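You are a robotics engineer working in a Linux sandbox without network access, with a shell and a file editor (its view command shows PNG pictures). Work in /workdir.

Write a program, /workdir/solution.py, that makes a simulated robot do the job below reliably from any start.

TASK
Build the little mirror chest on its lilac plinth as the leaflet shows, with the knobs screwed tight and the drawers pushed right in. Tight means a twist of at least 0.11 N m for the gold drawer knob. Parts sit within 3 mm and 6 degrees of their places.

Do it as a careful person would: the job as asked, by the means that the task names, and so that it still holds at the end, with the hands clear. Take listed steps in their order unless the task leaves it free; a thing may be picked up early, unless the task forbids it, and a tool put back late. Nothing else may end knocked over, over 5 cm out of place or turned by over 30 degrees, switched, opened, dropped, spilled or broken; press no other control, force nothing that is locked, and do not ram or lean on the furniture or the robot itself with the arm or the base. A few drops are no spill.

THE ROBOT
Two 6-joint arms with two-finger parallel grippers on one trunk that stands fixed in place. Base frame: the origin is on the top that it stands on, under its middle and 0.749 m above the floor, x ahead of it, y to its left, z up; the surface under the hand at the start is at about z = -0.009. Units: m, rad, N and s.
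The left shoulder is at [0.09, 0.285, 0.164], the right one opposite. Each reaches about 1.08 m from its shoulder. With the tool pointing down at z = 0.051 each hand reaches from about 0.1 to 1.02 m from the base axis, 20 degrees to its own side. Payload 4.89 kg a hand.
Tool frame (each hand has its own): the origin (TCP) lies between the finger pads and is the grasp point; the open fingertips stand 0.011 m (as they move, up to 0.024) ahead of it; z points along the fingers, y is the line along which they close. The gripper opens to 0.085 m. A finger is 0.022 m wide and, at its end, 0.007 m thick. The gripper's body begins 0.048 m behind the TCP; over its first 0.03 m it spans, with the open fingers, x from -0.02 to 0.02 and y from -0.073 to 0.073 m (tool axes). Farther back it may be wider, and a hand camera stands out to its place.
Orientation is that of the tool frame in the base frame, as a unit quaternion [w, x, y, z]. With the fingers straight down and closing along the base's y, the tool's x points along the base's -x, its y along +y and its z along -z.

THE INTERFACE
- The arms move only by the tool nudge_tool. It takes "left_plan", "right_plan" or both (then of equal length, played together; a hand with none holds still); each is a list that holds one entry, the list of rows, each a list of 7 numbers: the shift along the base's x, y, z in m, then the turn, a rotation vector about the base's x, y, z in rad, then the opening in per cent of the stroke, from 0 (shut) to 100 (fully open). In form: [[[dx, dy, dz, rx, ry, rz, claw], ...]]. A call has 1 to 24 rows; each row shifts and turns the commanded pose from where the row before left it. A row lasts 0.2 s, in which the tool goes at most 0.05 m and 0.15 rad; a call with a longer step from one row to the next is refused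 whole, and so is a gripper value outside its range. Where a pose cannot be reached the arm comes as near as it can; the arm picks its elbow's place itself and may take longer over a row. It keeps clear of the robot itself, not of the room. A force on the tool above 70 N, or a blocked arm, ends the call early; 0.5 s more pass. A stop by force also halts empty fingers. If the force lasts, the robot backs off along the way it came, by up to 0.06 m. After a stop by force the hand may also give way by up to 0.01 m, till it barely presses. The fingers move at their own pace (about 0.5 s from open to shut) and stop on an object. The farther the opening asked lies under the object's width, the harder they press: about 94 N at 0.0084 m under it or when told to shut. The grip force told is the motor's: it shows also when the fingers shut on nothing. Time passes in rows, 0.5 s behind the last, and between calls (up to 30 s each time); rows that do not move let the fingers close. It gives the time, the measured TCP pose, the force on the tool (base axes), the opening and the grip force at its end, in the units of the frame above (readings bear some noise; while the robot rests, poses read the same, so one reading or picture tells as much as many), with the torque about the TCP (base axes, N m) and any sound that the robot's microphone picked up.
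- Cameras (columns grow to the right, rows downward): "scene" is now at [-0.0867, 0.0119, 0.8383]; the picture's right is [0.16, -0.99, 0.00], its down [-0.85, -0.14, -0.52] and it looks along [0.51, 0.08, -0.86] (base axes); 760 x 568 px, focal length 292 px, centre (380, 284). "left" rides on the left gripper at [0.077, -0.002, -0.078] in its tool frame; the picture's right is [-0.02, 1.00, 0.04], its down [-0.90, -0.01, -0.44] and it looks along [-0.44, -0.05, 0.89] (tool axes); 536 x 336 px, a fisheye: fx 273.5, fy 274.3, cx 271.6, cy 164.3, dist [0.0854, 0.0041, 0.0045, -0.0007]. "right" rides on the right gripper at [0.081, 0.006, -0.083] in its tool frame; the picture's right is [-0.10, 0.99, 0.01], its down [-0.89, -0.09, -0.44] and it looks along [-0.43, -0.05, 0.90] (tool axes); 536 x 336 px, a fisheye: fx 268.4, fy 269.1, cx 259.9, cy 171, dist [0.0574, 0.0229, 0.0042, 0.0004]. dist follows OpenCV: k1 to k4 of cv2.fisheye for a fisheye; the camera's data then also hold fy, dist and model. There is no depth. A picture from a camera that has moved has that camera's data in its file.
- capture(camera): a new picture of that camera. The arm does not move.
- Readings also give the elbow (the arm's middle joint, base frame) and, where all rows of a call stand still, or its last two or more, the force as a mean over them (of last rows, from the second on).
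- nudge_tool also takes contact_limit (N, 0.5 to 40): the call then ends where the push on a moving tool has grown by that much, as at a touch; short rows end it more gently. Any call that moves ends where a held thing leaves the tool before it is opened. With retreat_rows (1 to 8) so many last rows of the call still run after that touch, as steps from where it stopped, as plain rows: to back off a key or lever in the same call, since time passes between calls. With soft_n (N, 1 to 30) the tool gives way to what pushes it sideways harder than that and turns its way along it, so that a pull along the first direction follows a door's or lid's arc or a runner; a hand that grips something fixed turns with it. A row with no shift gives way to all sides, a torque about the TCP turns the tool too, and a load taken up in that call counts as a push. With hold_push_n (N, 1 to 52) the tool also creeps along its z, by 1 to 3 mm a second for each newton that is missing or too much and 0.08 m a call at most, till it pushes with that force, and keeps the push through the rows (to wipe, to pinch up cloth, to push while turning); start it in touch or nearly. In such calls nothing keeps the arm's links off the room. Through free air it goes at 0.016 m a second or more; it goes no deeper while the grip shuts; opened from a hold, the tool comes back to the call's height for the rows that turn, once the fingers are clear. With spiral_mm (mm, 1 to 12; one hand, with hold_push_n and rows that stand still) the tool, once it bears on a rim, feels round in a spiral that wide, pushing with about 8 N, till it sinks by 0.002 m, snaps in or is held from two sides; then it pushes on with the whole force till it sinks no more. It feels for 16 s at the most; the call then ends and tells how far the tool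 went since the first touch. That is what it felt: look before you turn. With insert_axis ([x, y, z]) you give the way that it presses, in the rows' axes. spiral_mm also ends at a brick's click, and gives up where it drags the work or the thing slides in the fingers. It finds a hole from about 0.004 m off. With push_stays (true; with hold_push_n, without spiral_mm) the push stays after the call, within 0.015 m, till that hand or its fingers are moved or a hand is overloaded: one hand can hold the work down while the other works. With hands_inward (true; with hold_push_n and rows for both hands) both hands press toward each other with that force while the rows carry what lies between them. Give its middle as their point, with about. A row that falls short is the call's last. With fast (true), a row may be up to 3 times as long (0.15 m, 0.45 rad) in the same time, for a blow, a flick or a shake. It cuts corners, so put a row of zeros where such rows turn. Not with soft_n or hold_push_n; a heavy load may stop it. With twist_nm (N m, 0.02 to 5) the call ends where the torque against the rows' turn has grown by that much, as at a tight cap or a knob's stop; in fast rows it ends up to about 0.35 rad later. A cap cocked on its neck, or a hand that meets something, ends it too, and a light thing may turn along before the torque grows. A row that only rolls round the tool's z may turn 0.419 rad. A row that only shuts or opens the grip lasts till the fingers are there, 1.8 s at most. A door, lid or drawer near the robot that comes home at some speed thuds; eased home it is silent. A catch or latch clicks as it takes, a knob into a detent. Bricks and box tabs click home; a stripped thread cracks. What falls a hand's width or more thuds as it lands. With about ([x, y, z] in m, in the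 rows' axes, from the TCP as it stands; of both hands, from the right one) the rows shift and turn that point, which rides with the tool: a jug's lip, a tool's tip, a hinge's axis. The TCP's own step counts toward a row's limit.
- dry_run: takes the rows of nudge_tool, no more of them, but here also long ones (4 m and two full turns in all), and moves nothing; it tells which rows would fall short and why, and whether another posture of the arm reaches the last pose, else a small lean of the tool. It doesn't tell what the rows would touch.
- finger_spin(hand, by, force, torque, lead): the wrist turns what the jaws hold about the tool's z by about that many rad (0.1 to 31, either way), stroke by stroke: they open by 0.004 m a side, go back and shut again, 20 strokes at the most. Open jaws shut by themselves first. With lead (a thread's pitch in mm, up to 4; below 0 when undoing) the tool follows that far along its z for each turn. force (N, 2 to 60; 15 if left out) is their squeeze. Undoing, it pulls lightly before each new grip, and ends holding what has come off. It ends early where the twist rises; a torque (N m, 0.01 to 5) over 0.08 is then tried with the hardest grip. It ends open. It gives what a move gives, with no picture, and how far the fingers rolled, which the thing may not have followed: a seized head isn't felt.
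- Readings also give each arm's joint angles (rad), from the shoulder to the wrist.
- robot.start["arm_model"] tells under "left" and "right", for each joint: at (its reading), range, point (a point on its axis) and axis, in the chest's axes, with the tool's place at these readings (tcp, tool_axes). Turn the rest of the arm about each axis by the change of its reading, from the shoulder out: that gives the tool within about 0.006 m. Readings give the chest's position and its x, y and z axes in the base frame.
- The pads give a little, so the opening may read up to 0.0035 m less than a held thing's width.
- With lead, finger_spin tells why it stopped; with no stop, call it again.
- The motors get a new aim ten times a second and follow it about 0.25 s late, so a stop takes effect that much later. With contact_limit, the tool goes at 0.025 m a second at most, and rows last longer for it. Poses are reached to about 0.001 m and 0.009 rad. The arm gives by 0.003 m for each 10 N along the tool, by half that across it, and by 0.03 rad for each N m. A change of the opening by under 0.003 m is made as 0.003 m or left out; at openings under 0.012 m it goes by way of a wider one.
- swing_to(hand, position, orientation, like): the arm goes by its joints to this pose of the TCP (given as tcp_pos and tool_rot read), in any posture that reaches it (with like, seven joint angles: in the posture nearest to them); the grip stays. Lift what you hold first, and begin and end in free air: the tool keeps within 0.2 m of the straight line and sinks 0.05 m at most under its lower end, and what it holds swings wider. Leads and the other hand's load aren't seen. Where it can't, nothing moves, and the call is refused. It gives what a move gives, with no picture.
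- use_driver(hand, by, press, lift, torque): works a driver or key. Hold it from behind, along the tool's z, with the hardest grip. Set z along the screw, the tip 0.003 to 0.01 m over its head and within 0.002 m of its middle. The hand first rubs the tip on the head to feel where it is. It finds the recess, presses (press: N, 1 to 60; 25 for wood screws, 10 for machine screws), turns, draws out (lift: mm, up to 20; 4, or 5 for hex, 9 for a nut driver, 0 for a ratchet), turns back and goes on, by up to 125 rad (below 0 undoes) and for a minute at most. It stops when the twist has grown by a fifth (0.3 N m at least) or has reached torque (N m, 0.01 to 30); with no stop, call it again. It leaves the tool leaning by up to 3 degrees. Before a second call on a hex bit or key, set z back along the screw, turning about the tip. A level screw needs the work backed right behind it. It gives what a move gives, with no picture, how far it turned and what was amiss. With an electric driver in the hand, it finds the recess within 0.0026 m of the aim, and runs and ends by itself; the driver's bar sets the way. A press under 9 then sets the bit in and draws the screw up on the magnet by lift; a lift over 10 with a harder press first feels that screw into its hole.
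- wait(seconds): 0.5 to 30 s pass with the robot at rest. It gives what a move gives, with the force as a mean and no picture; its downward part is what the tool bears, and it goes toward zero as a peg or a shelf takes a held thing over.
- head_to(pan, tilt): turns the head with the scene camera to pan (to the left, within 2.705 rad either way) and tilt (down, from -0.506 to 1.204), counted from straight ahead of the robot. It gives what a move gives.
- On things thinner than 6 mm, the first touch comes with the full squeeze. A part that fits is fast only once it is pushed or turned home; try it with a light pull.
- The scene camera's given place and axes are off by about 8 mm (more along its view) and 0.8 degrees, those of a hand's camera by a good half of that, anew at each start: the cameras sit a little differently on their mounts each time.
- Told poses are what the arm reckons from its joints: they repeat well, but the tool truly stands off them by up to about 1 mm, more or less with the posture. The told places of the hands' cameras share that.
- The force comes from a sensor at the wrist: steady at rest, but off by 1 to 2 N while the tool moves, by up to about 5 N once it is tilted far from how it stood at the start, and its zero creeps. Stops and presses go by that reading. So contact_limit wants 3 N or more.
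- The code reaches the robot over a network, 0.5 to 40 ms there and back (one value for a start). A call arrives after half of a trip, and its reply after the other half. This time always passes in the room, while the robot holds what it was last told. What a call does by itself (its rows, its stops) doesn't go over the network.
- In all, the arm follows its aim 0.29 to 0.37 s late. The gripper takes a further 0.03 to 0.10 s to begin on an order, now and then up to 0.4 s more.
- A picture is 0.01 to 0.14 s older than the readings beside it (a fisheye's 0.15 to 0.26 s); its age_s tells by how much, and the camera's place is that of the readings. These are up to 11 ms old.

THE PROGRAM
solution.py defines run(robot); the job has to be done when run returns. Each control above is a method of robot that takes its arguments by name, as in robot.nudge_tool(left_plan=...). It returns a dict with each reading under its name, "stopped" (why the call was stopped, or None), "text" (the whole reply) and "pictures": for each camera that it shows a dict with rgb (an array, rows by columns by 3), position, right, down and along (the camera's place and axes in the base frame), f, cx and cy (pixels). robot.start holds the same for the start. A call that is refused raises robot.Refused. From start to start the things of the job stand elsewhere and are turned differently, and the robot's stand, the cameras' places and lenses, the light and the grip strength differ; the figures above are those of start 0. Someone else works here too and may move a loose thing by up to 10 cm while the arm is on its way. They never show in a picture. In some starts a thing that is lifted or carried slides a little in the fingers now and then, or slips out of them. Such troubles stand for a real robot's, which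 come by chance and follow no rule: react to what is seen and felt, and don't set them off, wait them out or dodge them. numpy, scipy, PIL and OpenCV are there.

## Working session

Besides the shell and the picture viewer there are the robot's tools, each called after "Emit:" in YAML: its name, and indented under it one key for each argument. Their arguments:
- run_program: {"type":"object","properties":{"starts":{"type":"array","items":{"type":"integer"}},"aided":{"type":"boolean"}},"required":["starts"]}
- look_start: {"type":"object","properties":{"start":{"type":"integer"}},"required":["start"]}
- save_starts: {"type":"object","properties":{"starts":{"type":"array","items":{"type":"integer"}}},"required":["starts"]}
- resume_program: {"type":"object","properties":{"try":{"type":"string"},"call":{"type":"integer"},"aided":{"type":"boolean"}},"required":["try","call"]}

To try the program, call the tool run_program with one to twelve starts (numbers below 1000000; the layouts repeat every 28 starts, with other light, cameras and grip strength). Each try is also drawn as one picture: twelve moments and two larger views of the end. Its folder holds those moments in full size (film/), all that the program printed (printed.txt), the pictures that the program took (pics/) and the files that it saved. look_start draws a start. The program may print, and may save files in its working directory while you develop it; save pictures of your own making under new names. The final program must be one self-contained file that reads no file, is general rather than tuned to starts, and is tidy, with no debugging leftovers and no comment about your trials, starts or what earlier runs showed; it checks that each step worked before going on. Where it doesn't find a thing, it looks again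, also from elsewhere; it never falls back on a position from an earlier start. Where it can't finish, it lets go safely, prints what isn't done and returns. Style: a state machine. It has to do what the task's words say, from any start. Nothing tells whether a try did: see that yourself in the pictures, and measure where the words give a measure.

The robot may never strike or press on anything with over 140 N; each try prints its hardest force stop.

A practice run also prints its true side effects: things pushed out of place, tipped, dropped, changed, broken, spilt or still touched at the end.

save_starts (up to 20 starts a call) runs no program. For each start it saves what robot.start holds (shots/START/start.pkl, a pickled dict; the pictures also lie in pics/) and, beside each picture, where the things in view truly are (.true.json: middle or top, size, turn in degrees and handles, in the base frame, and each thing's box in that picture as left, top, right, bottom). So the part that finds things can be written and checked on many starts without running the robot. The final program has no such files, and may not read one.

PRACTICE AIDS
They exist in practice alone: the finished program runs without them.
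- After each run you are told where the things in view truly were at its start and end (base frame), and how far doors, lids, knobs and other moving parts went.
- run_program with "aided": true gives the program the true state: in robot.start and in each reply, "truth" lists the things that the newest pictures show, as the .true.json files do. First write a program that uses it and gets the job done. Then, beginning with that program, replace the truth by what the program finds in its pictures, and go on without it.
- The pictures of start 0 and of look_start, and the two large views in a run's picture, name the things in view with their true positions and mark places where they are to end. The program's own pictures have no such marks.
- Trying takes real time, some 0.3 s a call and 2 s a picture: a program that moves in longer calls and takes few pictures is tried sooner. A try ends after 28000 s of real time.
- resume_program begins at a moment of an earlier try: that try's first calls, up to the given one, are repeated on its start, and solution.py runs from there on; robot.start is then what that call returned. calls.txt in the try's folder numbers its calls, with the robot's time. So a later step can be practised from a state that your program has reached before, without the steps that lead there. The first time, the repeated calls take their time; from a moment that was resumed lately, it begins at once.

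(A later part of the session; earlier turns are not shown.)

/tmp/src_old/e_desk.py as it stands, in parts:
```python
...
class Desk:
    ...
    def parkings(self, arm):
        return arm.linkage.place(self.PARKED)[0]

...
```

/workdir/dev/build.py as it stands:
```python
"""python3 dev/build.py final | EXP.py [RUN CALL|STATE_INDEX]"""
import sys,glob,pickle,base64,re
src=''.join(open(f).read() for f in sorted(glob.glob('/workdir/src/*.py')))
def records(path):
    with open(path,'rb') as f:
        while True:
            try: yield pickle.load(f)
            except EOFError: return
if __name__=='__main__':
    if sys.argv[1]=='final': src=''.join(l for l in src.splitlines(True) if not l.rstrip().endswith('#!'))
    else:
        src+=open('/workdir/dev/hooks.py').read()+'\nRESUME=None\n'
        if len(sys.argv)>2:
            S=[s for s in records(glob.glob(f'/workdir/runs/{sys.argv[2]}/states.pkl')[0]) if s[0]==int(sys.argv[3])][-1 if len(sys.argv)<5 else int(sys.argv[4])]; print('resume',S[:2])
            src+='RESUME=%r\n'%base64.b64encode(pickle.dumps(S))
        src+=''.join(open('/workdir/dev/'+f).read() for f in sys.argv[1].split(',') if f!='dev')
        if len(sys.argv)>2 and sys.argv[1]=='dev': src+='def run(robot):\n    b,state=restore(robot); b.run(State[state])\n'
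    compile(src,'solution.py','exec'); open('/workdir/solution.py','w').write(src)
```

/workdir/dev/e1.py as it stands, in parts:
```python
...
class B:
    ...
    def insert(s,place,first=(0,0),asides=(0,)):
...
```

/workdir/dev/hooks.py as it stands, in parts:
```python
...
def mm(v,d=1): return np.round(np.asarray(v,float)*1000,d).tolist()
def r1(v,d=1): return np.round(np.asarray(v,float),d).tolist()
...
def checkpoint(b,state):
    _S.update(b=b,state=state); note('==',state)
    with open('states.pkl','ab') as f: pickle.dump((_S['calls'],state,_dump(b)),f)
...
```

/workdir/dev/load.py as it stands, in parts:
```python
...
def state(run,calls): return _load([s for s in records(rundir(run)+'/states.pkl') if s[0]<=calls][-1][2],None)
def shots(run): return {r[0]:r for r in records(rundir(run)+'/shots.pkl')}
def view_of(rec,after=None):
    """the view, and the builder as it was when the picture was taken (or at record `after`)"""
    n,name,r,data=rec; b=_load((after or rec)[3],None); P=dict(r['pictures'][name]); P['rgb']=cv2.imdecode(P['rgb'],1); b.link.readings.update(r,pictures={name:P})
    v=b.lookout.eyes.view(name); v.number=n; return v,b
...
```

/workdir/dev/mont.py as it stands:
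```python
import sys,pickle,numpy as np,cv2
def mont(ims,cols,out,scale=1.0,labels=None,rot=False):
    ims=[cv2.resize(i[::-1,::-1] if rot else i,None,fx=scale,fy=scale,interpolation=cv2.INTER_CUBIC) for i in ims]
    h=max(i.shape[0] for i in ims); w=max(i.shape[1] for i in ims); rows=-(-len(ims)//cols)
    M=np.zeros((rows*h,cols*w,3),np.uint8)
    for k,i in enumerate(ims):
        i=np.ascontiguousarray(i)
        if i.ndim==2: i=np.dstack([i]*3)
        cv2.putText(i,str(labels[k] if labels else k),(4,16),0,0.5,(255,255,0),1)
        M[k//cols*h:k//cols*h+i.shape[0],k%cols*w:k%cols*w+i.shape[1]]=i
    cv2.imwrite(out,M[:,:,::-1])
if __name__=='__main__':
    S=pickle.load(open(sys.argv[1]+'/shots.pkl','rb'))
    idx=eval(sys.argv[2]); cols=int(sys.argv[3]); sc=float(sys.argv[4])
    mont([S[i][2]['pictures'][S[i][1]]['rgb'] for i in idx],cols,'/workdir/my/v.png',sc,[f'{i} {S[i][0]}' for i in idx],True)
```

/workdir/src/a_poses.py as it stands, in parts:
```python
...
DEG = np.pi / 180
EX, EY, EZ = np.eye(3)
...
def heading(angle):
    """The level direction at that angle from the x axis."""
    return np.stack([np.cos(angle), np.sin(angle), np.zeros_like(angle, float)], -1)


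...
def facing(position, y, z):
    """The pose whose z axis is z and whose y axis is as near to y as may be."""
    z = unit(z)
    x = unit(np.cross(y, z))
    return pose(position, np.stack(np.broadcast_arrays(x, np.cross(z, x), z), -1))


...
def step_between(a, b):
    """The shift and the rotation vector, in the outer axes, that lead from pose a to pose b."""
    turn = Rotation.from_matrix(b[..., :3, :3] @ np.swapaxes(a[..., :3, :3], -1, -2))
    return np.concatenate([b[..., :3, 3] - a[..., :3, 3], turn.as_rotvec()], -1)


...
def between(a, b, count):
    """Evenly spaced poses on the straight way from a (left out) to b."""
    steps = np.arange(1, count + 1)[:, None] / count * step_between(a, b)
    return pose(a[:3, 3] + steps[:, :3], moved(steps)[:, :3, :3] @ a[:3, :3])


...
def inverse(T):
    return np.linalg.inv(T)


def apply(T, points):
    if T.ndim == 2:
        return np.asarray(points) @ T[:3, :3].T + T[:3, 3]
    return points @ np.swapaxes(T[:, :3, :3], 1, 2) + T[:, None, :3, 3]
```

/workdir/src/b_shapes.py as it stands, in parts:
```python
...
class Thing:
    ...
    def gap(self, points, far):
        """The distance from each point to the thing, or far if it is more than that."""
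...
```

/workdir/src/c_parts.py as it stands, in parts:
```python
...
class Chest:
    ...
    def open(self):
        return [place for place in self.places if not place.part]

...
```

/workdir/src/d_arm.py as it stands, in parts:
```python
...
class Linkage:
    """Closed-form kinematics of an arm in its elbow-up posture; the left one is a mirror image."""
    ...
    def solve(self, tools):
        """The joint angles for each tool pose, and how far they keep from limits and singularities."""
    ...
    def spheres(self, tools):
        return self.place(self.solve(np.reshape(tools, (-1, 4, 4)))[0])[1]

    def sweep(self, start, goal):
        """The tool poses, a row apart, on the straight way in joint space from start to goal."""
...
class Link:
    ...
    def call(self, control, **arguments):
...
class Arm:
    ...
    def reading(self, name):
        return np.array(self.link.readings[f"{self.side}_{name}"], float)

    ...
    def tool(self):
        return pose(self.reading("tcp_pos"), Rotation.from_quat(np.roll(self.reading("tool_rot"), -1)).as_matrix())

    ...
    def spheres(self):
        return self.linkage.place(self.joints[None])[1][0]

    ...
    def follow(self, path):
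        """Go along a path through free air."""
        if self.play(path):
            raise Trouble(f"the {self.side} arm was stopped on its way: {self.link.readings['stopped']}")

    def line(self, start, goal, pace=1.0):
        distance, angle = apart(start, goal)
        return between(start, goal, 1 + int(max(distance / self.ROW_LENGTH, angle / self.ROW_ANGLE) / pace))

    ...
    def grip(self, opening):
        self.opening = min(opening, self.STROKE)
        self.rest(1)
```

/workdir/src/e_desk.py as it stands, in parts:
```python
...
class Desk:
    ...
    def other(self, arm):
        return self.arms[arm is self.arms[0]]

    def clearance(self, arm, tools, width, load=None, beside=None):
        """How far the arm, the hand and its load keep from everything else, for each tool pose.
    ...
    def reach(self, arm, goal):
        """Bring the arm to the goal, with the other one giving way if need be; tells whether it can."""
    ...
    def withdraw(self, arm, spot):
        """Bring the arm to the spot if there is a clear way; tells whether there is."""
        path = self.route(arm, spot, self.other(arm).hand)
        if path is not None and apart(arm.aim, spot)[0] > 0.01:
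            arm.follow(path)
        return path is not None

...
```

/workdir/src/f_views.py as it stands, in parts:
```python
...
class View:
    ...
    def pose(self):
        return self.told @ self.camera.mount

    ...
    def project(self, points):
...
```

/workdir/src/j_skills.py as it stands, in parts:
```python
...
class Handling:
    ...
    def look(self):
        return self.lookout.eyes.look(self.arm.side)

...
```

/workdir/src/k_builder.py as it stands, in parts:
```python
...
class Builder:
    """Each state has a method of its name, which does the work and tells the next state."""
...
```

View /workdir/runs/025_start22/film.png

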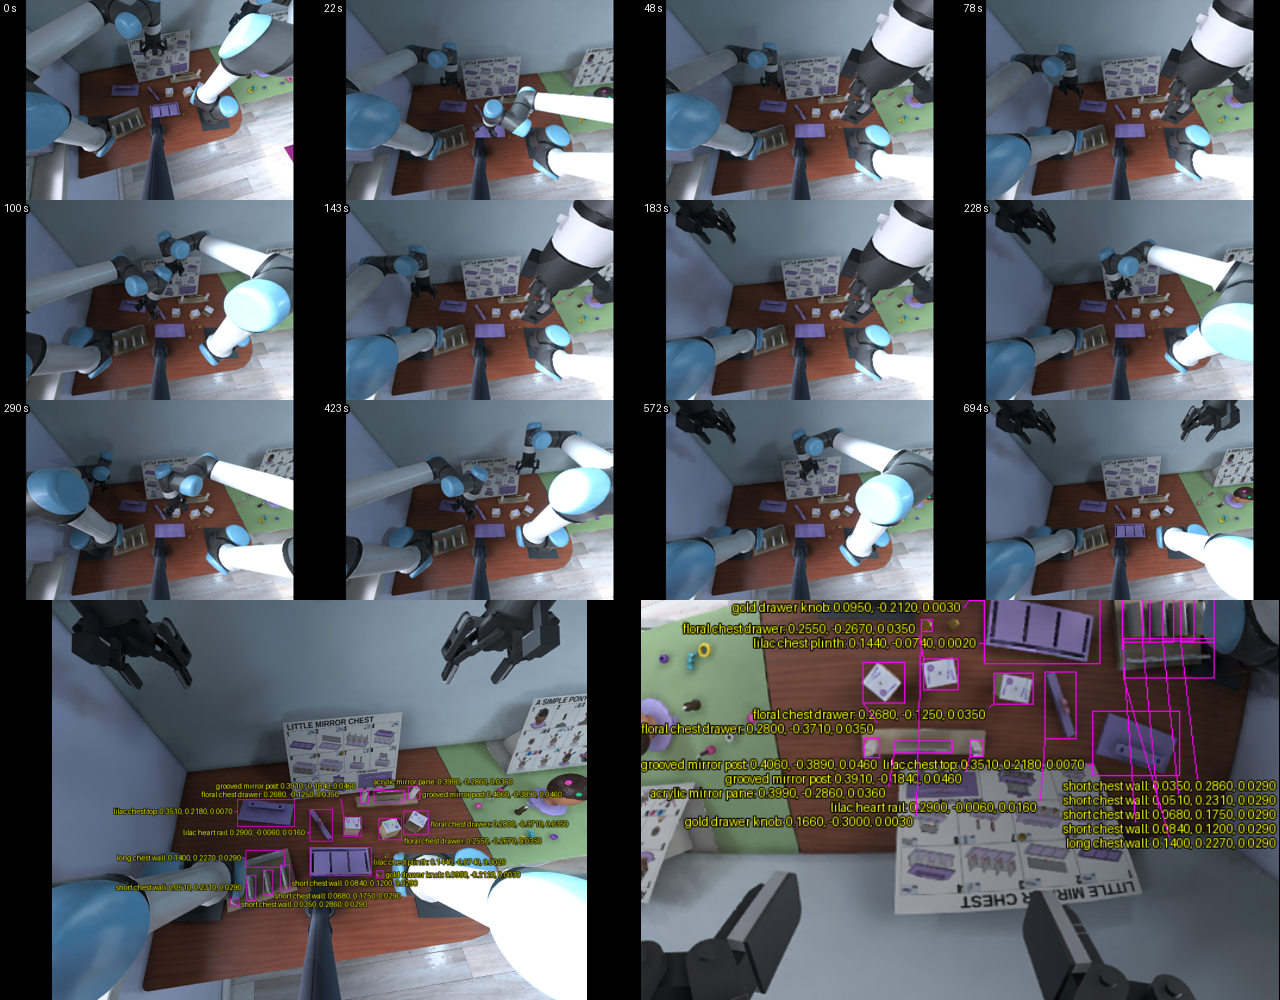

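```bash
cd /workdir && cat > /tmp/a.py <<'E'
import sys; sys.path.insert(0,'/workdir/dev')
from load import *
for n in (91,128,160):
    b=state('025_start22',n); d=b.desk; a=d.arms[0]
    print(n,r1(a.joints,2),mm(a.tool[:3,3],0), 'elbow',a.reading('elbow'))
    sp=a.spheres; c=d.fixtures[3]
    g=c.gap(sp,1.0)-Linkage.RADII; k=g.argmin(); print(' corner',mm(c.pose[:3,3],0),np.degrees(np.arctan2(c.pose[1,0],c.pose[0,0])),'gap',mm(g[k]),k,mm(sp[k],0))
    print(mm(sp[3:15],0))
E
python3 /tmp/a.py; ls runs/025_start22/film | head -20; python3 - <<'E'
import json
print(open('/workdir/shots/22/pics/000_scene.true.json').read()[:1500])
E
```

```text
91 [1.41, -0.02, 0.54, 0.08, 1.66, 0.12] [-24.0, 231.0, 669.0] elbow [0.0521 0.427  0.589 ]
 corner [564.0, 607.0, -6.0] 6.8000000000000185 gap 36.2 0 [60.0, 420.0, 44.0]
[[-8.0, 409.0, 164.0], [-76.0, 397.0, 164.0], [-76.0, 398.0, 217.0], [-76.0, 399.0, 270.0], [-77.0, 400.0, 323.0], [-77.0, 401.0, 377.0], [-77.0, 402.0, 430.0], [-77.0, 403.0, 483.0], [-77.0, 404.0, 536.0], [-77.0, 405.0, 589.0], [-9.0, 417.0, 589.0], [45.0, 426.0, 589.0]]
128 [1.41, -0.02, 0.56, 0.03, 1.57, 0.08] [-47.0, 235.0, 663.0] elbow [0.0521 0.4249 0.5892]
 corner [564.0, 607.0, -6.0] 6.8000000000000185 gap 36.2 0 [60.0, 420.0, 44.0]
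[[-8.0, 409.0, 164.0], [-76.0, 398.0, 164.0], [-76.0, 398.0, 217.0], [-76.0, 399.0, 270.0], [-77.0, 400.0, 323.0], [-77.0, 401.0, 377.0], [-77.0, 402.0, 430.0], [-77.0, 403.0, 483.0], [-77.0, 403.0, 536.0], [-77.0, 404.0, 589.0], [-9.0, 415.0, 589.0], [45.0, 424.0, 589.0]]
160 [1.42, 0.03, 0.49, -0.08, 1.46, 0.02] [-77.0, 245.0, 675.0] elbow [0.055  0.4079 0.589 ]
 corner [564.0, 607.0, -6.0] 6.8000000000000185 gap 36.2 0 [60.0, 420.0, 44.0]
[[-8.0, 409.0, 164.0], [-76.0, 398.0, 164.0], [-76.0, 397.0, 217.0], [-76.0, 396.0, 270.0], [-76.0, 394.0, 323.0], [-75.0, 393.0, 377.0], [-75.0, 392.0, 430.0], [-75.0, 390.0, 483.0], [-75.0, 389.0, 536.0], [-75.0, 388.0, 589.0], [-6.0, 398.0, 589.0], [48.0, 407.0, 589.0]]
00_0s.png
01_22s.png
02_48s.png
03_78s.png
04_100s.png
05_143s.png
06_183s.png
07_228s.png
08_290s.png
09_423s.png
10_572s.png
11_694s.png
{"time_s": 0.0, "things": [{"name": "lilac chest plinth", "centre": [0.144, -0.074, 0.002], "size": [0.216, 0.097, 0.016], "yaw": -90.0, "tilt": 0, "foot_top_z": [-0.006, 0.011], "box": [351, 290, 438, 337]}, {"name": "short chest wall", "centre": [0.035, 0.286, 0.029], "size": [0.007, 0.072, 0.059], "yaw": 107.0, "tilt": 0, "foot_top_z": [-0.001, 0.058], "box": [243, 356, 262, 387]}, {"name": "short chest wall", "centre": [0.051, 0.231, 0.029], "size": [0.007, 0.072, 0.059], "yaw": 107.0, "tilt": 0, "foot_top_z": [-0.001, 0.058], "box": [266, 346, 284, 377]}, {"name": "short chest wall", "centre": [0.068, 0.175, 0.029], "size": [0.007, 0.072, 0.059], "yaw": 107.0, "tilt": 0, "foot_top_z": [-0.001, 0.058], "box": [289, 336, 307, 368]}, {"name": "short chest wall", "centre": [0.084, 0.12, 0.029], "size": [0.007, 0.072, 0.059], "yaw": 107.0, "tilt": 0, "foot_top_z": [-0.001, 0.058], "box": [312, 327, 328, 358]}, {"name": "long chest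 wall", "centre": [0.14, 0.227, 0.029], "size": [0.201, 0.007, 0.059], "yaw": 107.0, "tilt": 0, "foot_top_z": [-0.001, 0.058], "box": [233, 306, 316, 345]}, {"name": "lilac chest top", "centre": [0.351, 0.218, 0.007], "size": [0.216, 0.097, 0.027], "yaw": -97.0, "tilt": 0, "foot_top_z": [-0.006, 0.021], "box": [242, 241, 321, 273]}, {"name": "floral chest drawer", "centre": [0.268, -0.125, 0.035], "size": [0.055, 0.045, 0.082], "yaw": -93.0, "tilt": 0, "foot_top_z": [-0.006, 0.076], "box": [395, 249, 419, 277]}, {"name": "floral chest drawer", "centr
```

```bash
cd /workdir && python3 - <<'E'
import sys; sys.path.insert(0,'/workdir/dev')
from load import *
S=shots('025_start22'); print([(n,S[n][1]) for n in sorted(S)][:8])
n=sorted(S)[0]
im=cv2.imdecode(S[n][2]['pictures']['scene']['rgb'],1)
im=(255*(im/255.)**.6).astype(np.uint8)
v,b=view_of(S[n],S[sorted(S)[20]])
C=b.desk.fixtures[3].pose
for P in([[0,0,0],[0,-1.2,0]],[[0,0,0],[-.9,0,0]],[[0,0,0],[0,0,.5]]): cv2.line(im,*[tuple(map(int,u)) for u in v.project(apply(C,np.array(P,float)))],(0,255,0),1)
mont([im],1,'my/v.png',1.6,None,True) if 0 else cv2.imwrite('my/v.png',cv2.resize(im[...,::-1],None,fx=1.6,fy=1.6))
E
```

```text
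[(5, 'scene'), (8, 'left'), (11, 'right'), (14, 'right'), (17, 'right'), (20, 'right'), (23, 'right'), (26, 'right')]
```

View /workdir/my/v.png

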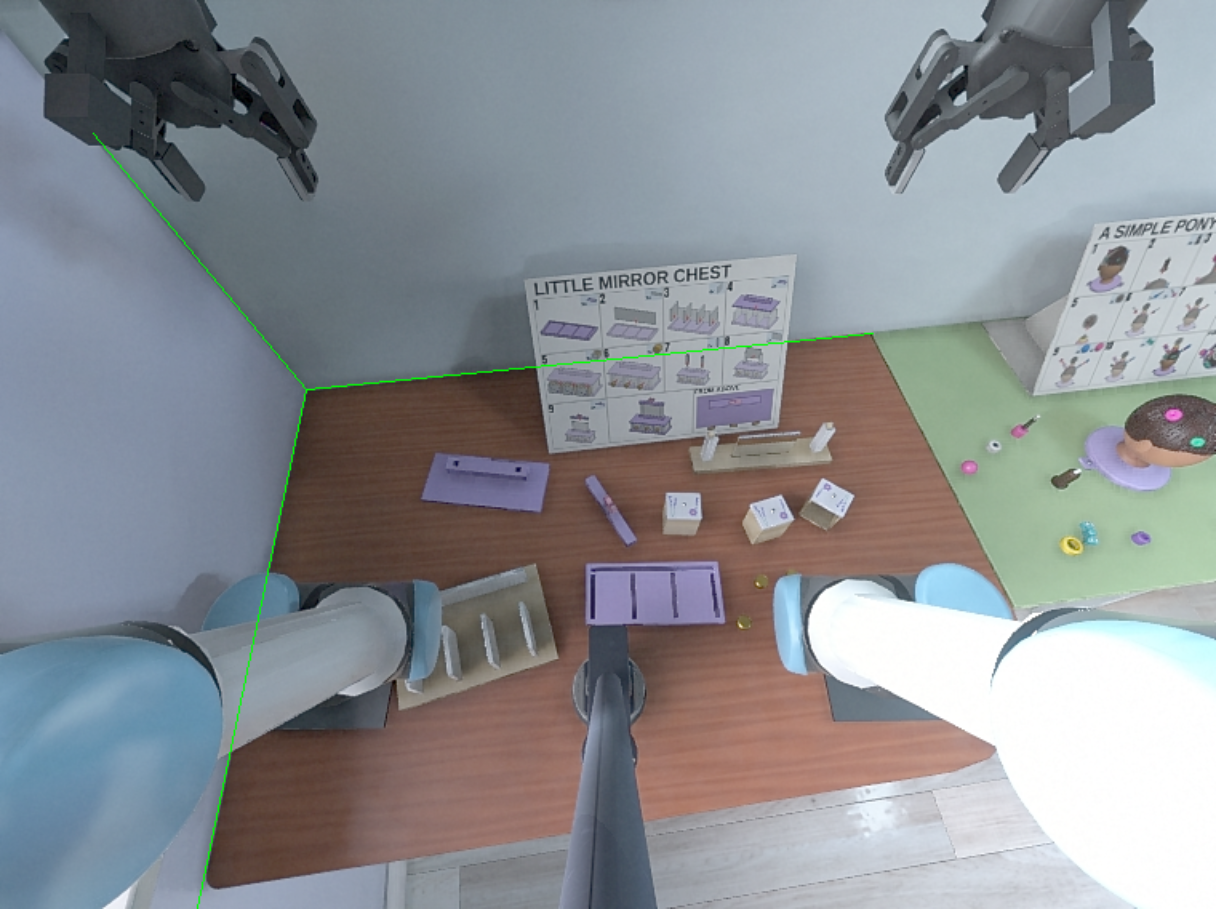

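```bash
cd /workdir && cat > dev/e3.py <<'E'
def run(robot):
    b=Builder(robot); checkpoint(b,'X')
    for arm in b.desk.arms:
        parking = b.desk.parkings[arm][0]
        if not b.desk.reach(arm, parking): arm.follow(arm.linkage.sweep(arm.aim, parking))
    for pan,tilt in ((0,1.05),(1.5,.9),(1.7,.2),(2.5,.8),(-1.5,.8),(-2.6,.7),(0,0.)):
        b.link.call("head_to",pan=pan,tilt=tilt); b.lookout.eyes.look("scene")
E
python3 dev/build.py e3.py
```

```text
(no output)
```

Emit:
run_program:
  starts: [22]
  aided: true

```text
start 22: the program ran to its end; ended at 28 s after 23 calls; force stops 0; side effects: none; picture: runs/026_start22/film.png
truly, at the start (base frame, m): lilac chest plinth middle [0.144, -0.074, 0.002], turned -90.0 degrees; short chest wall middle [0.035, 0.286, 0.029], turned 107.0 degrees; short chest wall middle [0.051, 0.231, 0.029], turned 107.0 degrees; short chest wall middle [0.068, 0.175, 0.029], turned 107.0 degrees; short chest wall middle [0.084, 0.12, 0.029], turned 107.0 degrees; long chest wall middle [0.14, 0.227, 0.029], turned 107.0 degrees; lilac chest top middle [0.351, 0.218, 0.007], turned -97.0 degrees; floral chest drawer middle [0.268, -0.125, 0.035], turned -93.0 degrees; floral chest drawer middle [0.255, -0.267, 0.035], turned -74.0 degrees; floral chest drawer middle [0.28, -0.371, 0.035], turned 54.0 degrees; grooved mirror post middle [0.391, -0.184, 0.046], turned -80.0 degrees; grooved mirror post middle [0.406, -0.389, 0.046], turned -80.0 degrees; acrylic mirror pane middle [0.399, -0.286, 0.036], turned 94.0 degrees; lilac heart rail middle [0.29, -0.006, 0.016], turned -150.0 degrees; gold drawer knob middle [0.095, -0.212, 0.003], turned -48.0 degrees; gold drawer knob middle [0.166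, -0.3, 0.003], turned -46.0 degrees
truly, at the end (base frame, m): lilac chest plinth middle [0.144, -0.074, 0.002], turned -90.0 degrees; short chest wall middle [0.035, 0.286, 0.029], turned 107.0 degrees; short chest wall middle [0.051, 0.231, 0.029], turned 107.0 degrees; short chest wall middle [0.068, 0.175, 0.029], turned 107.0 degrees; short chest wall middle [0.084, 0.12, 0.029], turned 107.0 degrees; long chest wall middle [0.14, 0.227, 0.029], turned 107.0 degrees; lilac chest top middle [0.351, 0.218, 0.007], turned -97.0 degrees; floral chest drawer middle [0.268, -0.125, 0.035], turned -93.0 degrees; floral chest drawer middle [0.255, -0.267, 0.035], turned -74.0 degrees; floral chest drawer middle [0.28, -0.371, 0.035], turned 54.0 degrees; grooved mirror post middle [0.391, -0.184, 0.046], turned -80.0 degrees; grooved mirror post middle [0.406, -0.389, 0.046], turned -80.0 degrees; acrylic mirror pane middle [0.399, -0.286, 0.036], turned 94.0 degrees; lilac heart rail middle [0.29, -0.006, 0.016], turned -150.0 degrees; gold drawer knob middle [0.095, -0.212, 0.003], turned -48.0 degrees; gold drawer knob middle [0.166, -0.3, 0.003], turned -46.0 degrees
```

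```bash
cd /workdir && python3 - <<'E'
import sys; sys.path.insert(0,'/workdir/dev')
from load import *
S=shots('026_start22'); ns=sorted(S)[1:]
mont([(255*(cv2.imdecode(S[n][2]['pictures']['scene']['rgb'],1)/255.)**.7).astype(np.uint8) for n in ns],3,'my/v.png',.7,ns,True)
E
```

```text
(no output)
```

View /workdir/my/v.png

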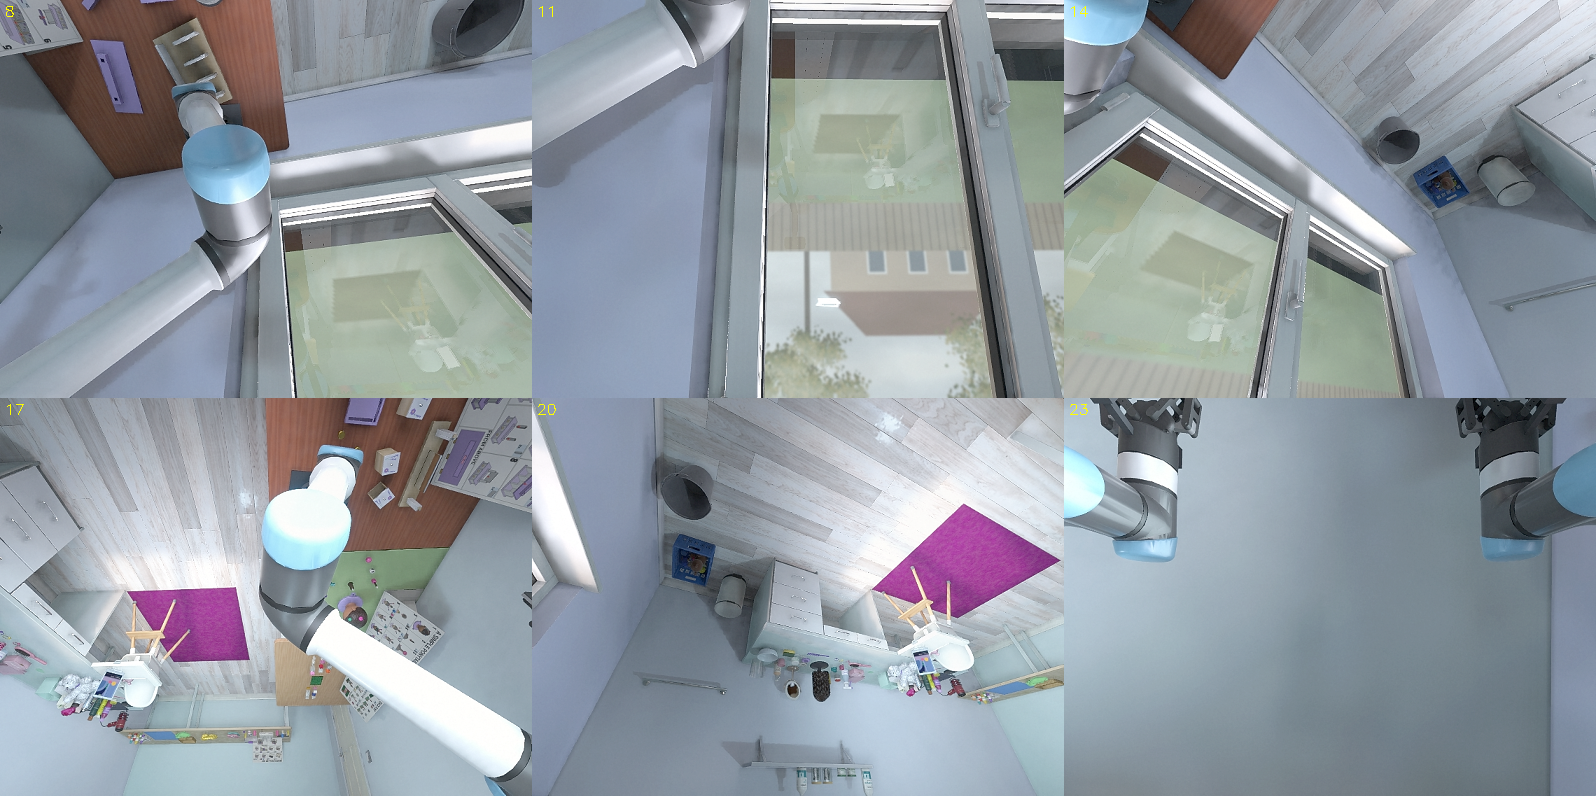

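```bash
cd /workdir && python3 - <<'E'
import sys; sys.path.insert(0,'/workdir/dev')
from load import *
S=shots('026_start22'); C=state('025_start22',91).desk.fixtures[3].pose; Ci=inverse(C)
def ray(v,u):
    P=v.picture; d=v.told[:3,:3]@np.array([(u[0]-P['cx'])/P['f'],(u[1]-P['cy'])/P['f'],1]); return apply(Ci,v.told[:3,3]),Ci[:3,:3]@d
def hit(v,u,ax,val):
    o,d=ray(v,np.array(u)/.7); return mm(o+d*(val-o[ax])/d[ax],0)
v8=view_of(S[8])[0]; v14=view_of(S[14])[0]; v11=view_of(S[11])[0]
for yw in (0,.02):
  print('far end at wall',hit(v14,(1396-1064,258),1,yw),'reveal',hit(v8,(226,395),1,yw),hit(v11,(690-532,395),1,yw),hit(v11,(720-532,80),1,yw),'floor/wall',hit(v8,(400,84),2,-.743+.06))
for z in(.1,.13,.15,.18,.2): print(z,hit(v14,(1413-1064,251),2,z),hit(v8,(275,168),2,z),hit(v8,(530,122),2,z),hit(v14,(1150-1064,42),2,z))
im=cv2.imdecode(S[14][2]['pictures']['scene']['rgb'],1)[:250,:330]; im2=cv2.imdecode(S[8][2]['pictures']['scene']['rgb'],1)[150:400,170:500]
mont([(255*(i/255.)**.7).astype(np.uint8) for i in(im,im2)],2,'my/v.png',2,[14,8],True)
E
```

```text
far end at wall [-987.0, 0.0, 134.0] reveal [1753.0, 0.0, 18711.0] [-1046.0, 0.0, 376.0] [-930.0, 0.0, 1046.0] floor/wall [1796.0, 2503.0, -683.0]
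far end at wall [-993.0, 20.0, 102.0] reveal [1869.0, 20.0, 19529.0] [-1058.0, 20.0, 350.0] [-937.0, 20.0, 1052.0] floor/wall [1796.0, 2503.0, -683.0]
0.1 [-965.0, 94.0, 100.0] [-585.0, 328.0, 100.0] [975.0, 424.0, 100.0] [-5599.0, 365.0, 100.0]
0.13 [-961.0, 73.0, 130.0] [-593.0, 297.0, 130.0] [905.0, 390.0, 130.0] [-5413.0, 332.0, 130.0]
0.15 [-958.0, 58.0, 150.0] [-598.0, 277.0, 150.0] [859.0, 367.0, 150.0] [-5288.0, 311.0, 150.0]
0.18 [-954.0, 37.0, 180.0] [-605.0, 247.0, 180.0] [790.0, 333.0, 180.0] [-5102.0, 279.0, 180.0]
0.2 [-951.0, 22.0, 200.0] [-610.0, 226.0, 200.0] [743.0, 310.0, 200.0] [-4978.0, 257.0, 200.0]
```

View /workdir/my/v.png

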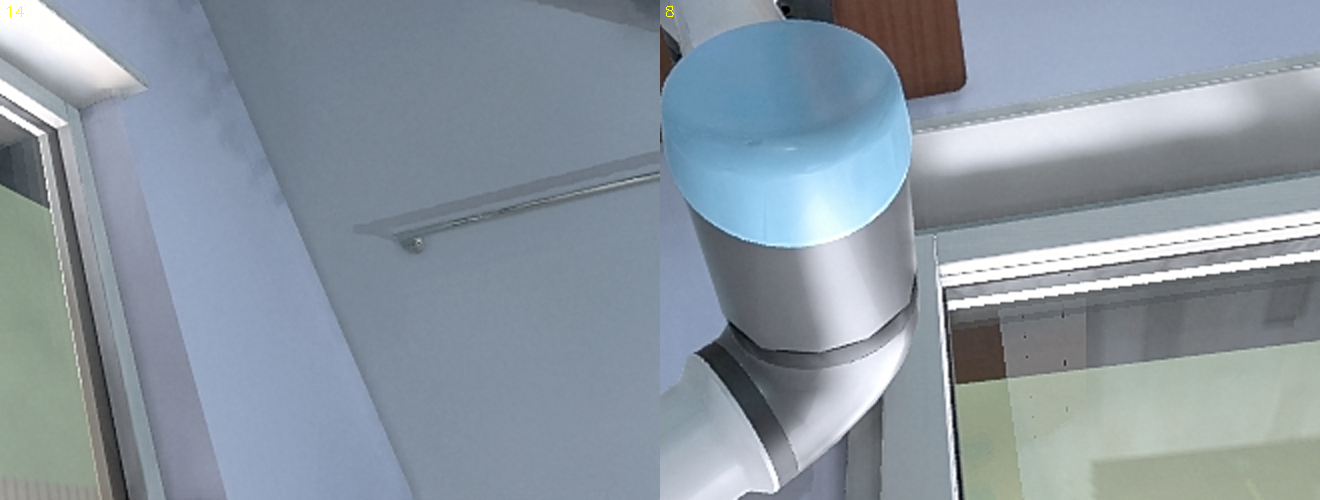

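```bash
cd /workdir && python3 - <<'E'
import sys; sys.path.insert(0,'/workdir/dev')
from load import *
S=shots('026_start22'); C=state('025_start22',91).desk.fixtures[3].pose; Ci=inverse(C)
def hit(v,u,ax,val):
    P=v.picture; d=Ci[:3,:3]@v.told[:3,:3]@np.array([(u[0]-P['cx'])/P['f'],(u[1]-P['cy'])/P['f'],1]); o=apply(Ci,v.told[:3,3]); return mm(o+d*(val-o[ax])/d[ax],0)
M=lambda x,y:(760-x/.7,568-y/.7)
A=lambda x,y:(330-x/2,250-y/2); B=lambda x,y:(500-(x-660)/2,400-y/2)
v8=view_of(S[8])[0]; v14=view_of(S[14])[0]; v11=view_of(S[11])[0]
print('floor/wall',hit(v8,M(400,84),2,-.743+.06))
for yw in (0,.02):
  print('far reveal foot',hit(v14,A(116,97),1,yw),'near reveal',hit(v8,M(226,395),1,yw),hit(v11,M(690-532,395),1,yw),hit(v11,M(720-532,80),1,yw))
for z in(.1,.13,.15,.18,.2): print(z,'far tip',hit(v14,A(148,88),2,z),'front edge',hit(v8,B(915,127),2,z),hit(v8,B(1318,54),2,z))
print('shoulder in corner frame',mm(apply(Ci,np.array([[-.076,.397,.164],[.06,.42,.164]])),0))
for r in sorted(glob.glob('runs/02[45]_*')):
    c=state(r[5:],120).desk.fixtures[3].pose; print(r[5:],mm(apply(inverse(c),np.array([.06,.42,.164])),0),end='; ')
E
```

```text
floor/wall [-1538.0, 19.0, -683.0]
far reveal foot [-1945.0, 0.0, 191.0] near reveal [-628.0, 0.0, 771.0] [-625.0, 0.0, 1158.0] [-633.0, 0.0, 585.0]
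far reveal foot [-1993.0, 20.0, 162.0] near reveal [-622.0, 20.0, 767.0] [-617.0, 20.0, 1170.0] [-625.0, 20.0, 568.0]
0.1 far tip [-2109.0, -8.0, 100.0] front edge [-716.0, -22.0, 100.0] [-1222.0, -28.0, 100.0]
0.13 far tip [-2060.0, -25.0, 130.0] front edge [-719.0, -38.0, 130.0] [-1205.0, -44.0, 130.0]
0.15 far tip [-2027.0, -37.0, 150.0] front edge [-720.0, -49.0, 150.0] [-1193.0, -55.0, 150.0]
0.18 far tip [-1978.0, -55.0, 180.0] front edge [-723.0, -66.0, 180.0] [-1175.0, -71.0, 180.0]
0.2 far tip [-1945.0, -66.0, 200.0] front edge [-724.0, -77.0, 200.0] [-1163.0, -82.0, 200.0]
shoulder in corner frame [[-660.0, -133.0, 170.0], [-523.0, -126.0, 170.0]]
024_start13 [-707.0, -224.0, 165.0]; 024_start23 [-659.0, -188.0, 166.0]; 024_start4 [-727.0, -220.0, 166.0]; 025_start0 [-682.0, -294.0, 173.0]; 025_start1 [-659.0, -229.0, 165.0]; 025_start12 [-605.0, -202.0, 170.0]; 025_start2 [-679.0, -294.0, 169.0]; 025_start22 [-523.0, -126.0, 170.0]; 025_start3 [-633.0, -197.0, 169.0]; 025_start39 [-692.0, -242.0, 172.0]; 025_start41 [-708.0, -221.0, 165.0]; 025_start5 [-673.0, -244.0, 174.0]; 025_start6 [-604.0, -241.0, 172.0]; 025_start7 [-692.0, -213.0, 168.0]; 025_start8 [-717.0, -224.0, 167.0]; 
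```

```bash
cd /workdir && grep -n -B7 -A6 "#838 TROUBLE" runs/025_start12/log.txt | cut -c1-260; grep -B6 "#154 TROUBLE" runs/025_start8/log.txt | cut -c1-260; python3 - <<'E'
import sys; sys.path.insert(0,'/workdir/dev')
from load import *
for run,ns,k in (('025_start12',(837,838,842,845,846,850),1),('025_start8',(153,154),0)):
  for n in ns:
    b=state(run,n); a=b.desk.arms[k]; print(n,r1(a.joints,2),r1(a.linkage.solve(a.tool[None])[0][0],2),mm(a.tool[:3,3],0))
E
```

```text
343- 1295 #826    stroke 1.0 [0.05, 0.2, 0.13, 0.04, 0.04, 0.29]
344- 1302 #830    tighten [0.63, 1.0, 1.73, 0.12, 0.13, -0.02]
345- 1303 #831    tighten [-0.27, -1.8, 1.53, 0.16, 0.18, 0.53]
346- 1304 #832    stroke 0.05 [-0.07, -1.8, 0.63, 0.06, 0.14, 0.52]
347- 1306 #834    said: right hand out of reach, approached as far as the arm can: row 3 (row 3: the arm would meet the robot's body; short by 0.004 m and 0.0 rad)
348- 1308 #835 == CHECK
349- 1310 #838    said: right hand out of reach, approached as far as the arm can: row 1 (row 1: the arm would meet the robot's body; short by 0.029 m and 0.0 rad)
350: 1310 #838 TROUBLE the right arm fell short of its aim
351- 1310 #838 == RECOVER
352- 1312 #840 == CHOOSE
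353- 1312 #840 plan Screwing knob right 6.82 tilt 55.0
354- 1312 #840 == FETCH
355- 1318 #842    said: right hand out of reach, approached as far as the arm can: row 1 (row 1: the arm would meet the robot's body; short by 0.031 m and 0.0 rad)
356- 1318 #842 TROUBLE the right arm fell short of its aim
  252 #151 == CHECK
  253 #153   chest 0.93 [-0.2, 0.2, -0.1, 0.0, -0.0, 0.1]
  253 #153   seated? long wall 1 0.88 0.4 0.1 [-0.1, -0.3, 0.0, 0.1, 0.0, 0.1]
  253 #153 == CHOOSE
  253 #153 == SEARCH
  255 #154    said: left hand out of reach, approached as far as the arm can: row 1 (row 1: the arm would meet the robot's body; short by 0.014 m and 0.0 rad)
  255 #154 TROUBLE the left arm fell short of its aim
837 [0.47, 0.43, 2.79, 3.86, 0.99, -1.55] [0.47, 0.43, 2.79, 3.86, 0.99, -1.55] [251.0, -25.0, 56.0]
838 [0.47, 0.43, 2.79, 3.85, 0.99, -1.55] [0.47, 0.43, 2.79, 3.86, 0.99, -1.55] [251.0, -25.0, 57.0]
842 [0.47, 0.43, 2.79, 3.85, 0.99, -1.55] [0.47, 0.43, 2.79, 3.86, 0.99, -1.55] [251.0, -25.0, 57.0]
845 [0.47, 0.43, 2.79, 3.85, 0.99, -1.55] [0.47, 0.43, 2.79, 3.86, 0.99, -1.55] [251.0, -25.0, 57.0]
846 [0.47, 0.43, 2.79, 3.85, 0.99, -1.55] [0.47, 0.43, 2.79, 3.86, 0.99, -1.55] [251.0, -25.0, 57.0]
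850 [0.47, 0.43, 2.79, 3.86, 0.99, -1.55] [0.47, 0.43, 2.79, 3.86, 0.99, -1.55] [251.0, -25.0, 57.0]
153 [1.08, 0.04, 2.76, 3.72, 1.99, 2.25] [1.08, 0.04, 2.76, 3.72, 1.99, 2.25] [208.0, 65.0, 163.0]
154 [1.14, -0.09, 2.78, 3.59, 2.04, 2.29] [1.14, -0.09, 2.78, 3.59, 2.03, 2.29] [190.0, 77.0, 178.0]
```

```bash
cd /workdir && grep -B16 -A8 "#793 TROUBLE" runs/025_start6/log.txt | cut -c1-300
```

```text
 1245 #773  close 0.54
 1245 #773 == CHOOSE
 1245 #773 plan Screwing knob left 8.87 tilt 45.0
 1245 #773 == FETCH
 1256 #777   part knob 0.58 78 0.57 [0.3, -0.7, 0.0, 0.0, 0.0, 0.0]
 1265 #783   grip 19.9 20.3 [-0.2, 0.6, 1.3]
 1266 #784 == DELIVER
 1275 #788   chest 0.69 [-0.4, -0.5, 0.5, -0.0, 0.0, 0.0]
 1275 #788   load 0.94 1 [-0.0, 0.1, -0.0, -0.0, 0.0, -0.0]
 1275 #788   host [-0.1, -0.0, -0.0, 0.0, -0.0, -0.0]
 1275 #788   strokes [40.0, -50.0, -10.0]
 1281 #790    said: right hand out of reach, approached as far as the arm can: row 1 (row 1: the arm would meet the other arm; short by 0.008 m and 0.0 rad)
 1282 #791    said: right hand out of reach, approached as far as the arm can: row 1 (row 1: the arm would meet the other arm; short by 0.007 m and 0.0 rad)
 1283 #792    said: right hand out of reach, approached as far as the arm can: row 1 (row 1: the arm would meet the other arm; short by 0.007 m and 0.0 rad)
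 1284 #793    said: right hand out of reach, approached as far as the arm can: row 1 (row 1: the arm would meet the robot's body; short by 0.0 m and 0.0 rad)
 1284 #793   pressing [-0.3, -0.1, 0.4] [0.2, 0.3, -10.2, -0.0, 0.2, 0.1]
 1284 #793 TROUBLE the chest could not be held down
 1284 #793 == RECOVER
 1284 #794    said: stops so far: 1 | stopped in row 2 (left hand): the arm was blocked (arm near the other arm); the commanded pose is now the measured one
 1284 #794 TROUBLE the left arm was stopped on its way: stopped in row 2 (left hand): the arm was blocked (arm near the other arm); the commanded pose is now the measured one
 1284 #794 == RECOVER
 1285 #795    said: stops so far: 2 | stopped in row 1 (left hand): the arm was blocked (arm near the other arm); the commanded pose is now the measured one
 1285 #795 TROUBLE the left arm was stopped on its way: stopped in row 1 (left hand): the arm was blocked (arm near the other arm); the commanded pose is now the measured one
 1285 #795 == RECOVER
 1286 #796    said: stops so far: 3 | stopped in row 1 (left hand): the arm was blocked (arm near the other arm); the commanded pose is now the measured one
```

```bash
cd /workdir && cat > dev/e4.py <<'E'
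def run(robot):
    b=Builder(robot); checkpoint(b,'X'); d=b.desk; rng=np.random.default_rng(int(abs(robot.start['left_tcp_pos'][0])*1e4)); out=[]
    for arm in d.arms:
        parking = d.parkings[arm][0]
        if not d.reach(arm, parking): arm.follow(arm.linkage.sweep(arm.aim, parking))
    def sample(lo,hi,tilt=60):
        t=rng.uniform(0,tilt)*DEG*(rng.random()<.8)
        return facing(rng.uniform(lo,hi),heading(rng.uniform(0,7)),-np.cos(t)*EZ+np.sin(t)*heading(rng.uniform(0,7)))
    def probe(arm,n,lo,hi,beside):
        o=d.other(arm)
        while n:
            T=sample(np.array(lo)*arm.linkage.mirror*1.,np.array(hi)*arm.linkage.mirror*1.) if arm.side=='left' else sample([lo[0],-hi[1],lo[2]],[hi[0],-lo[1],hi[2]])
            c=d.clearance(arm,T,arm.width,beside=o.hand)[0]
            if not -.035<c<.0299 and not (c>0 and rng.random()<.05): continue
            up=pose(EZ*.15)@T
            if d.clearance(arm,up,arm.width,beside=o.hand)[0]<-.5: continue
            p=arm.linkage.sweep(arm.aim,up); p=np.array([arm.aim,*p[np.linspace(0,len(p)-1,min(len(p),18)).astype(int)],*between(up,T,5)])
            rows=[[*r,100*arm.opening/arm.STROKE] for r in step_between(p[:-1],p[1:]).tolist()]
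            try: r=robot.dry_run(**{arm.side+'_plan':[rows]})
            except robot.Refused as e: r={'text':'REFUSED '+str(e)}
            out.append((arm.side,p[1:],r['text'],o.tool,o.joints,arm.width)); n-=1
    for arm in d.arms: arm.grip(.03)
    for arm in d.arms: probe(arm,120,(0,-.15,.03),(.4,.5,.25),None)
    for arm in d.arms:
        o=d.other(arm); k=0
        while k<4:
            T=sample((.2,-.1,.16),(.36,.1,.2),50)
            if d.clearance(o,T,.03)[0]>.025 and o.linkage.spheres(T)[0][:,0].max()<.45 and o.linkage.solve(T[None])[0][0,2]<2.6 and d.withdraw(o,T): k+=1; probe(arm,30,(.15,-.2,.1),(.42,.25,.25),1)
        d.withdraw(o,d.parkings[o][0])
    pickle.dump(out,open('dry.pkl','wb'))
E
python3 dev/build.py e4.py
```

```text
(no output)
```

Emit:
run_program:
  starts: [0]
  aided: true

```text
start 0: the program crashed; ended at 8 s after 4 calls; force stops 0; side effects: none; picture: runs/027_start0/film.png
truly, at the start (base frame, m): lilac chest plinth middle [0.258, 0.113, -0.002], turned 67.0 degrees; short chest wall middle [0.248, 0.5, 0.022], turned 66.0 degrees; short chest wall middle [0.226, 0.452, 0.022], turned -113.0 degrees; short chest wall middle [0.205, 0.405, 0.022], turned 66.0 degrees; short chest wall middle [0.184, 0.358, 0.022], turned 66.0 degrees; long chest wall middle [0.285, 0.398, 0.022], turned 66.0 degrees; lilac chest top middle [0.541, 0.437, 0.003], turned 49.0 degrees; floral chest drawer middle [0.357, 0.052, 0.028], turned 7.0 degrees; floral chest drawer middle [0.313, -0.065, 0.028], turned -107.0 degrees; floral chest drawer middle [0.331, -0.268, 0.028], turned -63.0 degrees; grooved mirror post middle [0.424, -0.052, 0.037], turned 98.0 degrees; grooved mirror post middle [0.427, -0.236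, 0.037], turned -169.0 degrees; acrylic mirror pane middle [0.425, -0.144, 0.028], turned -90.0 degrees; lilac heart rail middle [0.449, 0.058, 0.01], turned -104.0 degrees; gold drawer knob middle [0.228, -0.066, -0.001], turned -146.0 degrees; gold drawer knob middle [0.326, -0.137, -0.001], turned -77.0 degrees
truly, at the end (base frame, m): lilac chest plinth middle [0.258, 0.113, -0.002], turned 67.0 degrees; short chest wall middle [0.248, 0.5, 0.022], turned 66.0 degrees; short chest wall middle [0.226, 0.452, 0.022], turned -113.0 degrees; short chest wall middle [0.205, 0.405, 0.022], turned 66.0 degrees; short chest wall middle [0.184, 0.358, 0.022], turned 66.0 degrees; long chest wall middle [0.285, 0.398, 0.022], turned 66.0 degrees; lilac chest top middle [0.541, 0.437, 0.003], turned 49.0 degrees; floral chest drawer middle [0.357, 0.052, 0.028], turned 7.0 degrees; floral chest drawer middle [0.313, -0.065, 0.028], turned -107.0 degrees; floral chest drawer middle [0.331, -0.268, 0.028], turned -63.0 degrees; grooved mirror post middle [0.424, -0.052, 0.037], turned 98.0 degrees; grooved mirror post middle [0.427, -0.236, 0.037], turned -169.0 degrees; acrylic mirror pane middle [0.425, -0.144, 0.028], turned -90.0 degrees; lilac heart rail middle [0.449, 0.058, 0.01], turned -104.0 degrees; gold drawer knob middle [0.228, -0.066, -0.001], turned -146.0 degrees; gold drawer knob middle [0.326, -0.137, -0.001], turned -77.0 degrees
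Traceback (most recent call last):
  File "solution.py", line 2507, in run
    for arm in d.arms: probe(arm,120,(0,-.15,.03),(.4,.5,.25),None)
                       ~~~~~^^^^^^^^^^^^^^^^^^^^^^^^^^^^^^^^^^^^^^^
  File "solution.py", line 2496, in probe
    T=sample(np.array(lo)*arm.linkage.mirror*1.,np.array(hi)*arm.linkage.mirror*1.) if arm.side=='left' else sample([lo[0],-hi[1],lo[2]],[hi[0],-lo[1],hi[2]])
      ~~~~~~^^^^^^^^^^^^^^^^^^^^^^^^^^^^^^^^^^^^^^^^^^^^^^^^^^^^^^^^^^^^^^^^^^^^^^^
  File "solution.py", line 2492, in sample
    return facing(rng.uniform(lo,hi),heading(rng.uniform(0,7)),-np.cos(t)*EZ+np.sin(t)*heading(rng.uniform(0,7)))
                  ~~~~~~~~~~~^^^^^^^
  File "numpy/random/_generator.pyx", line 1112, in numpy.random._generator.Generator.uniform
  File "numpy/random/_common.pyx", line 619, in numpy.random._common.cont
  File "numpy/random/_common.pyx", line 524, in numpy.random._common.cont_broadcast_2
  File "numpy/random/_common.pyx", line 387, in numpy.random._common.check_array_constraint
ValueError: high - low < 0
```

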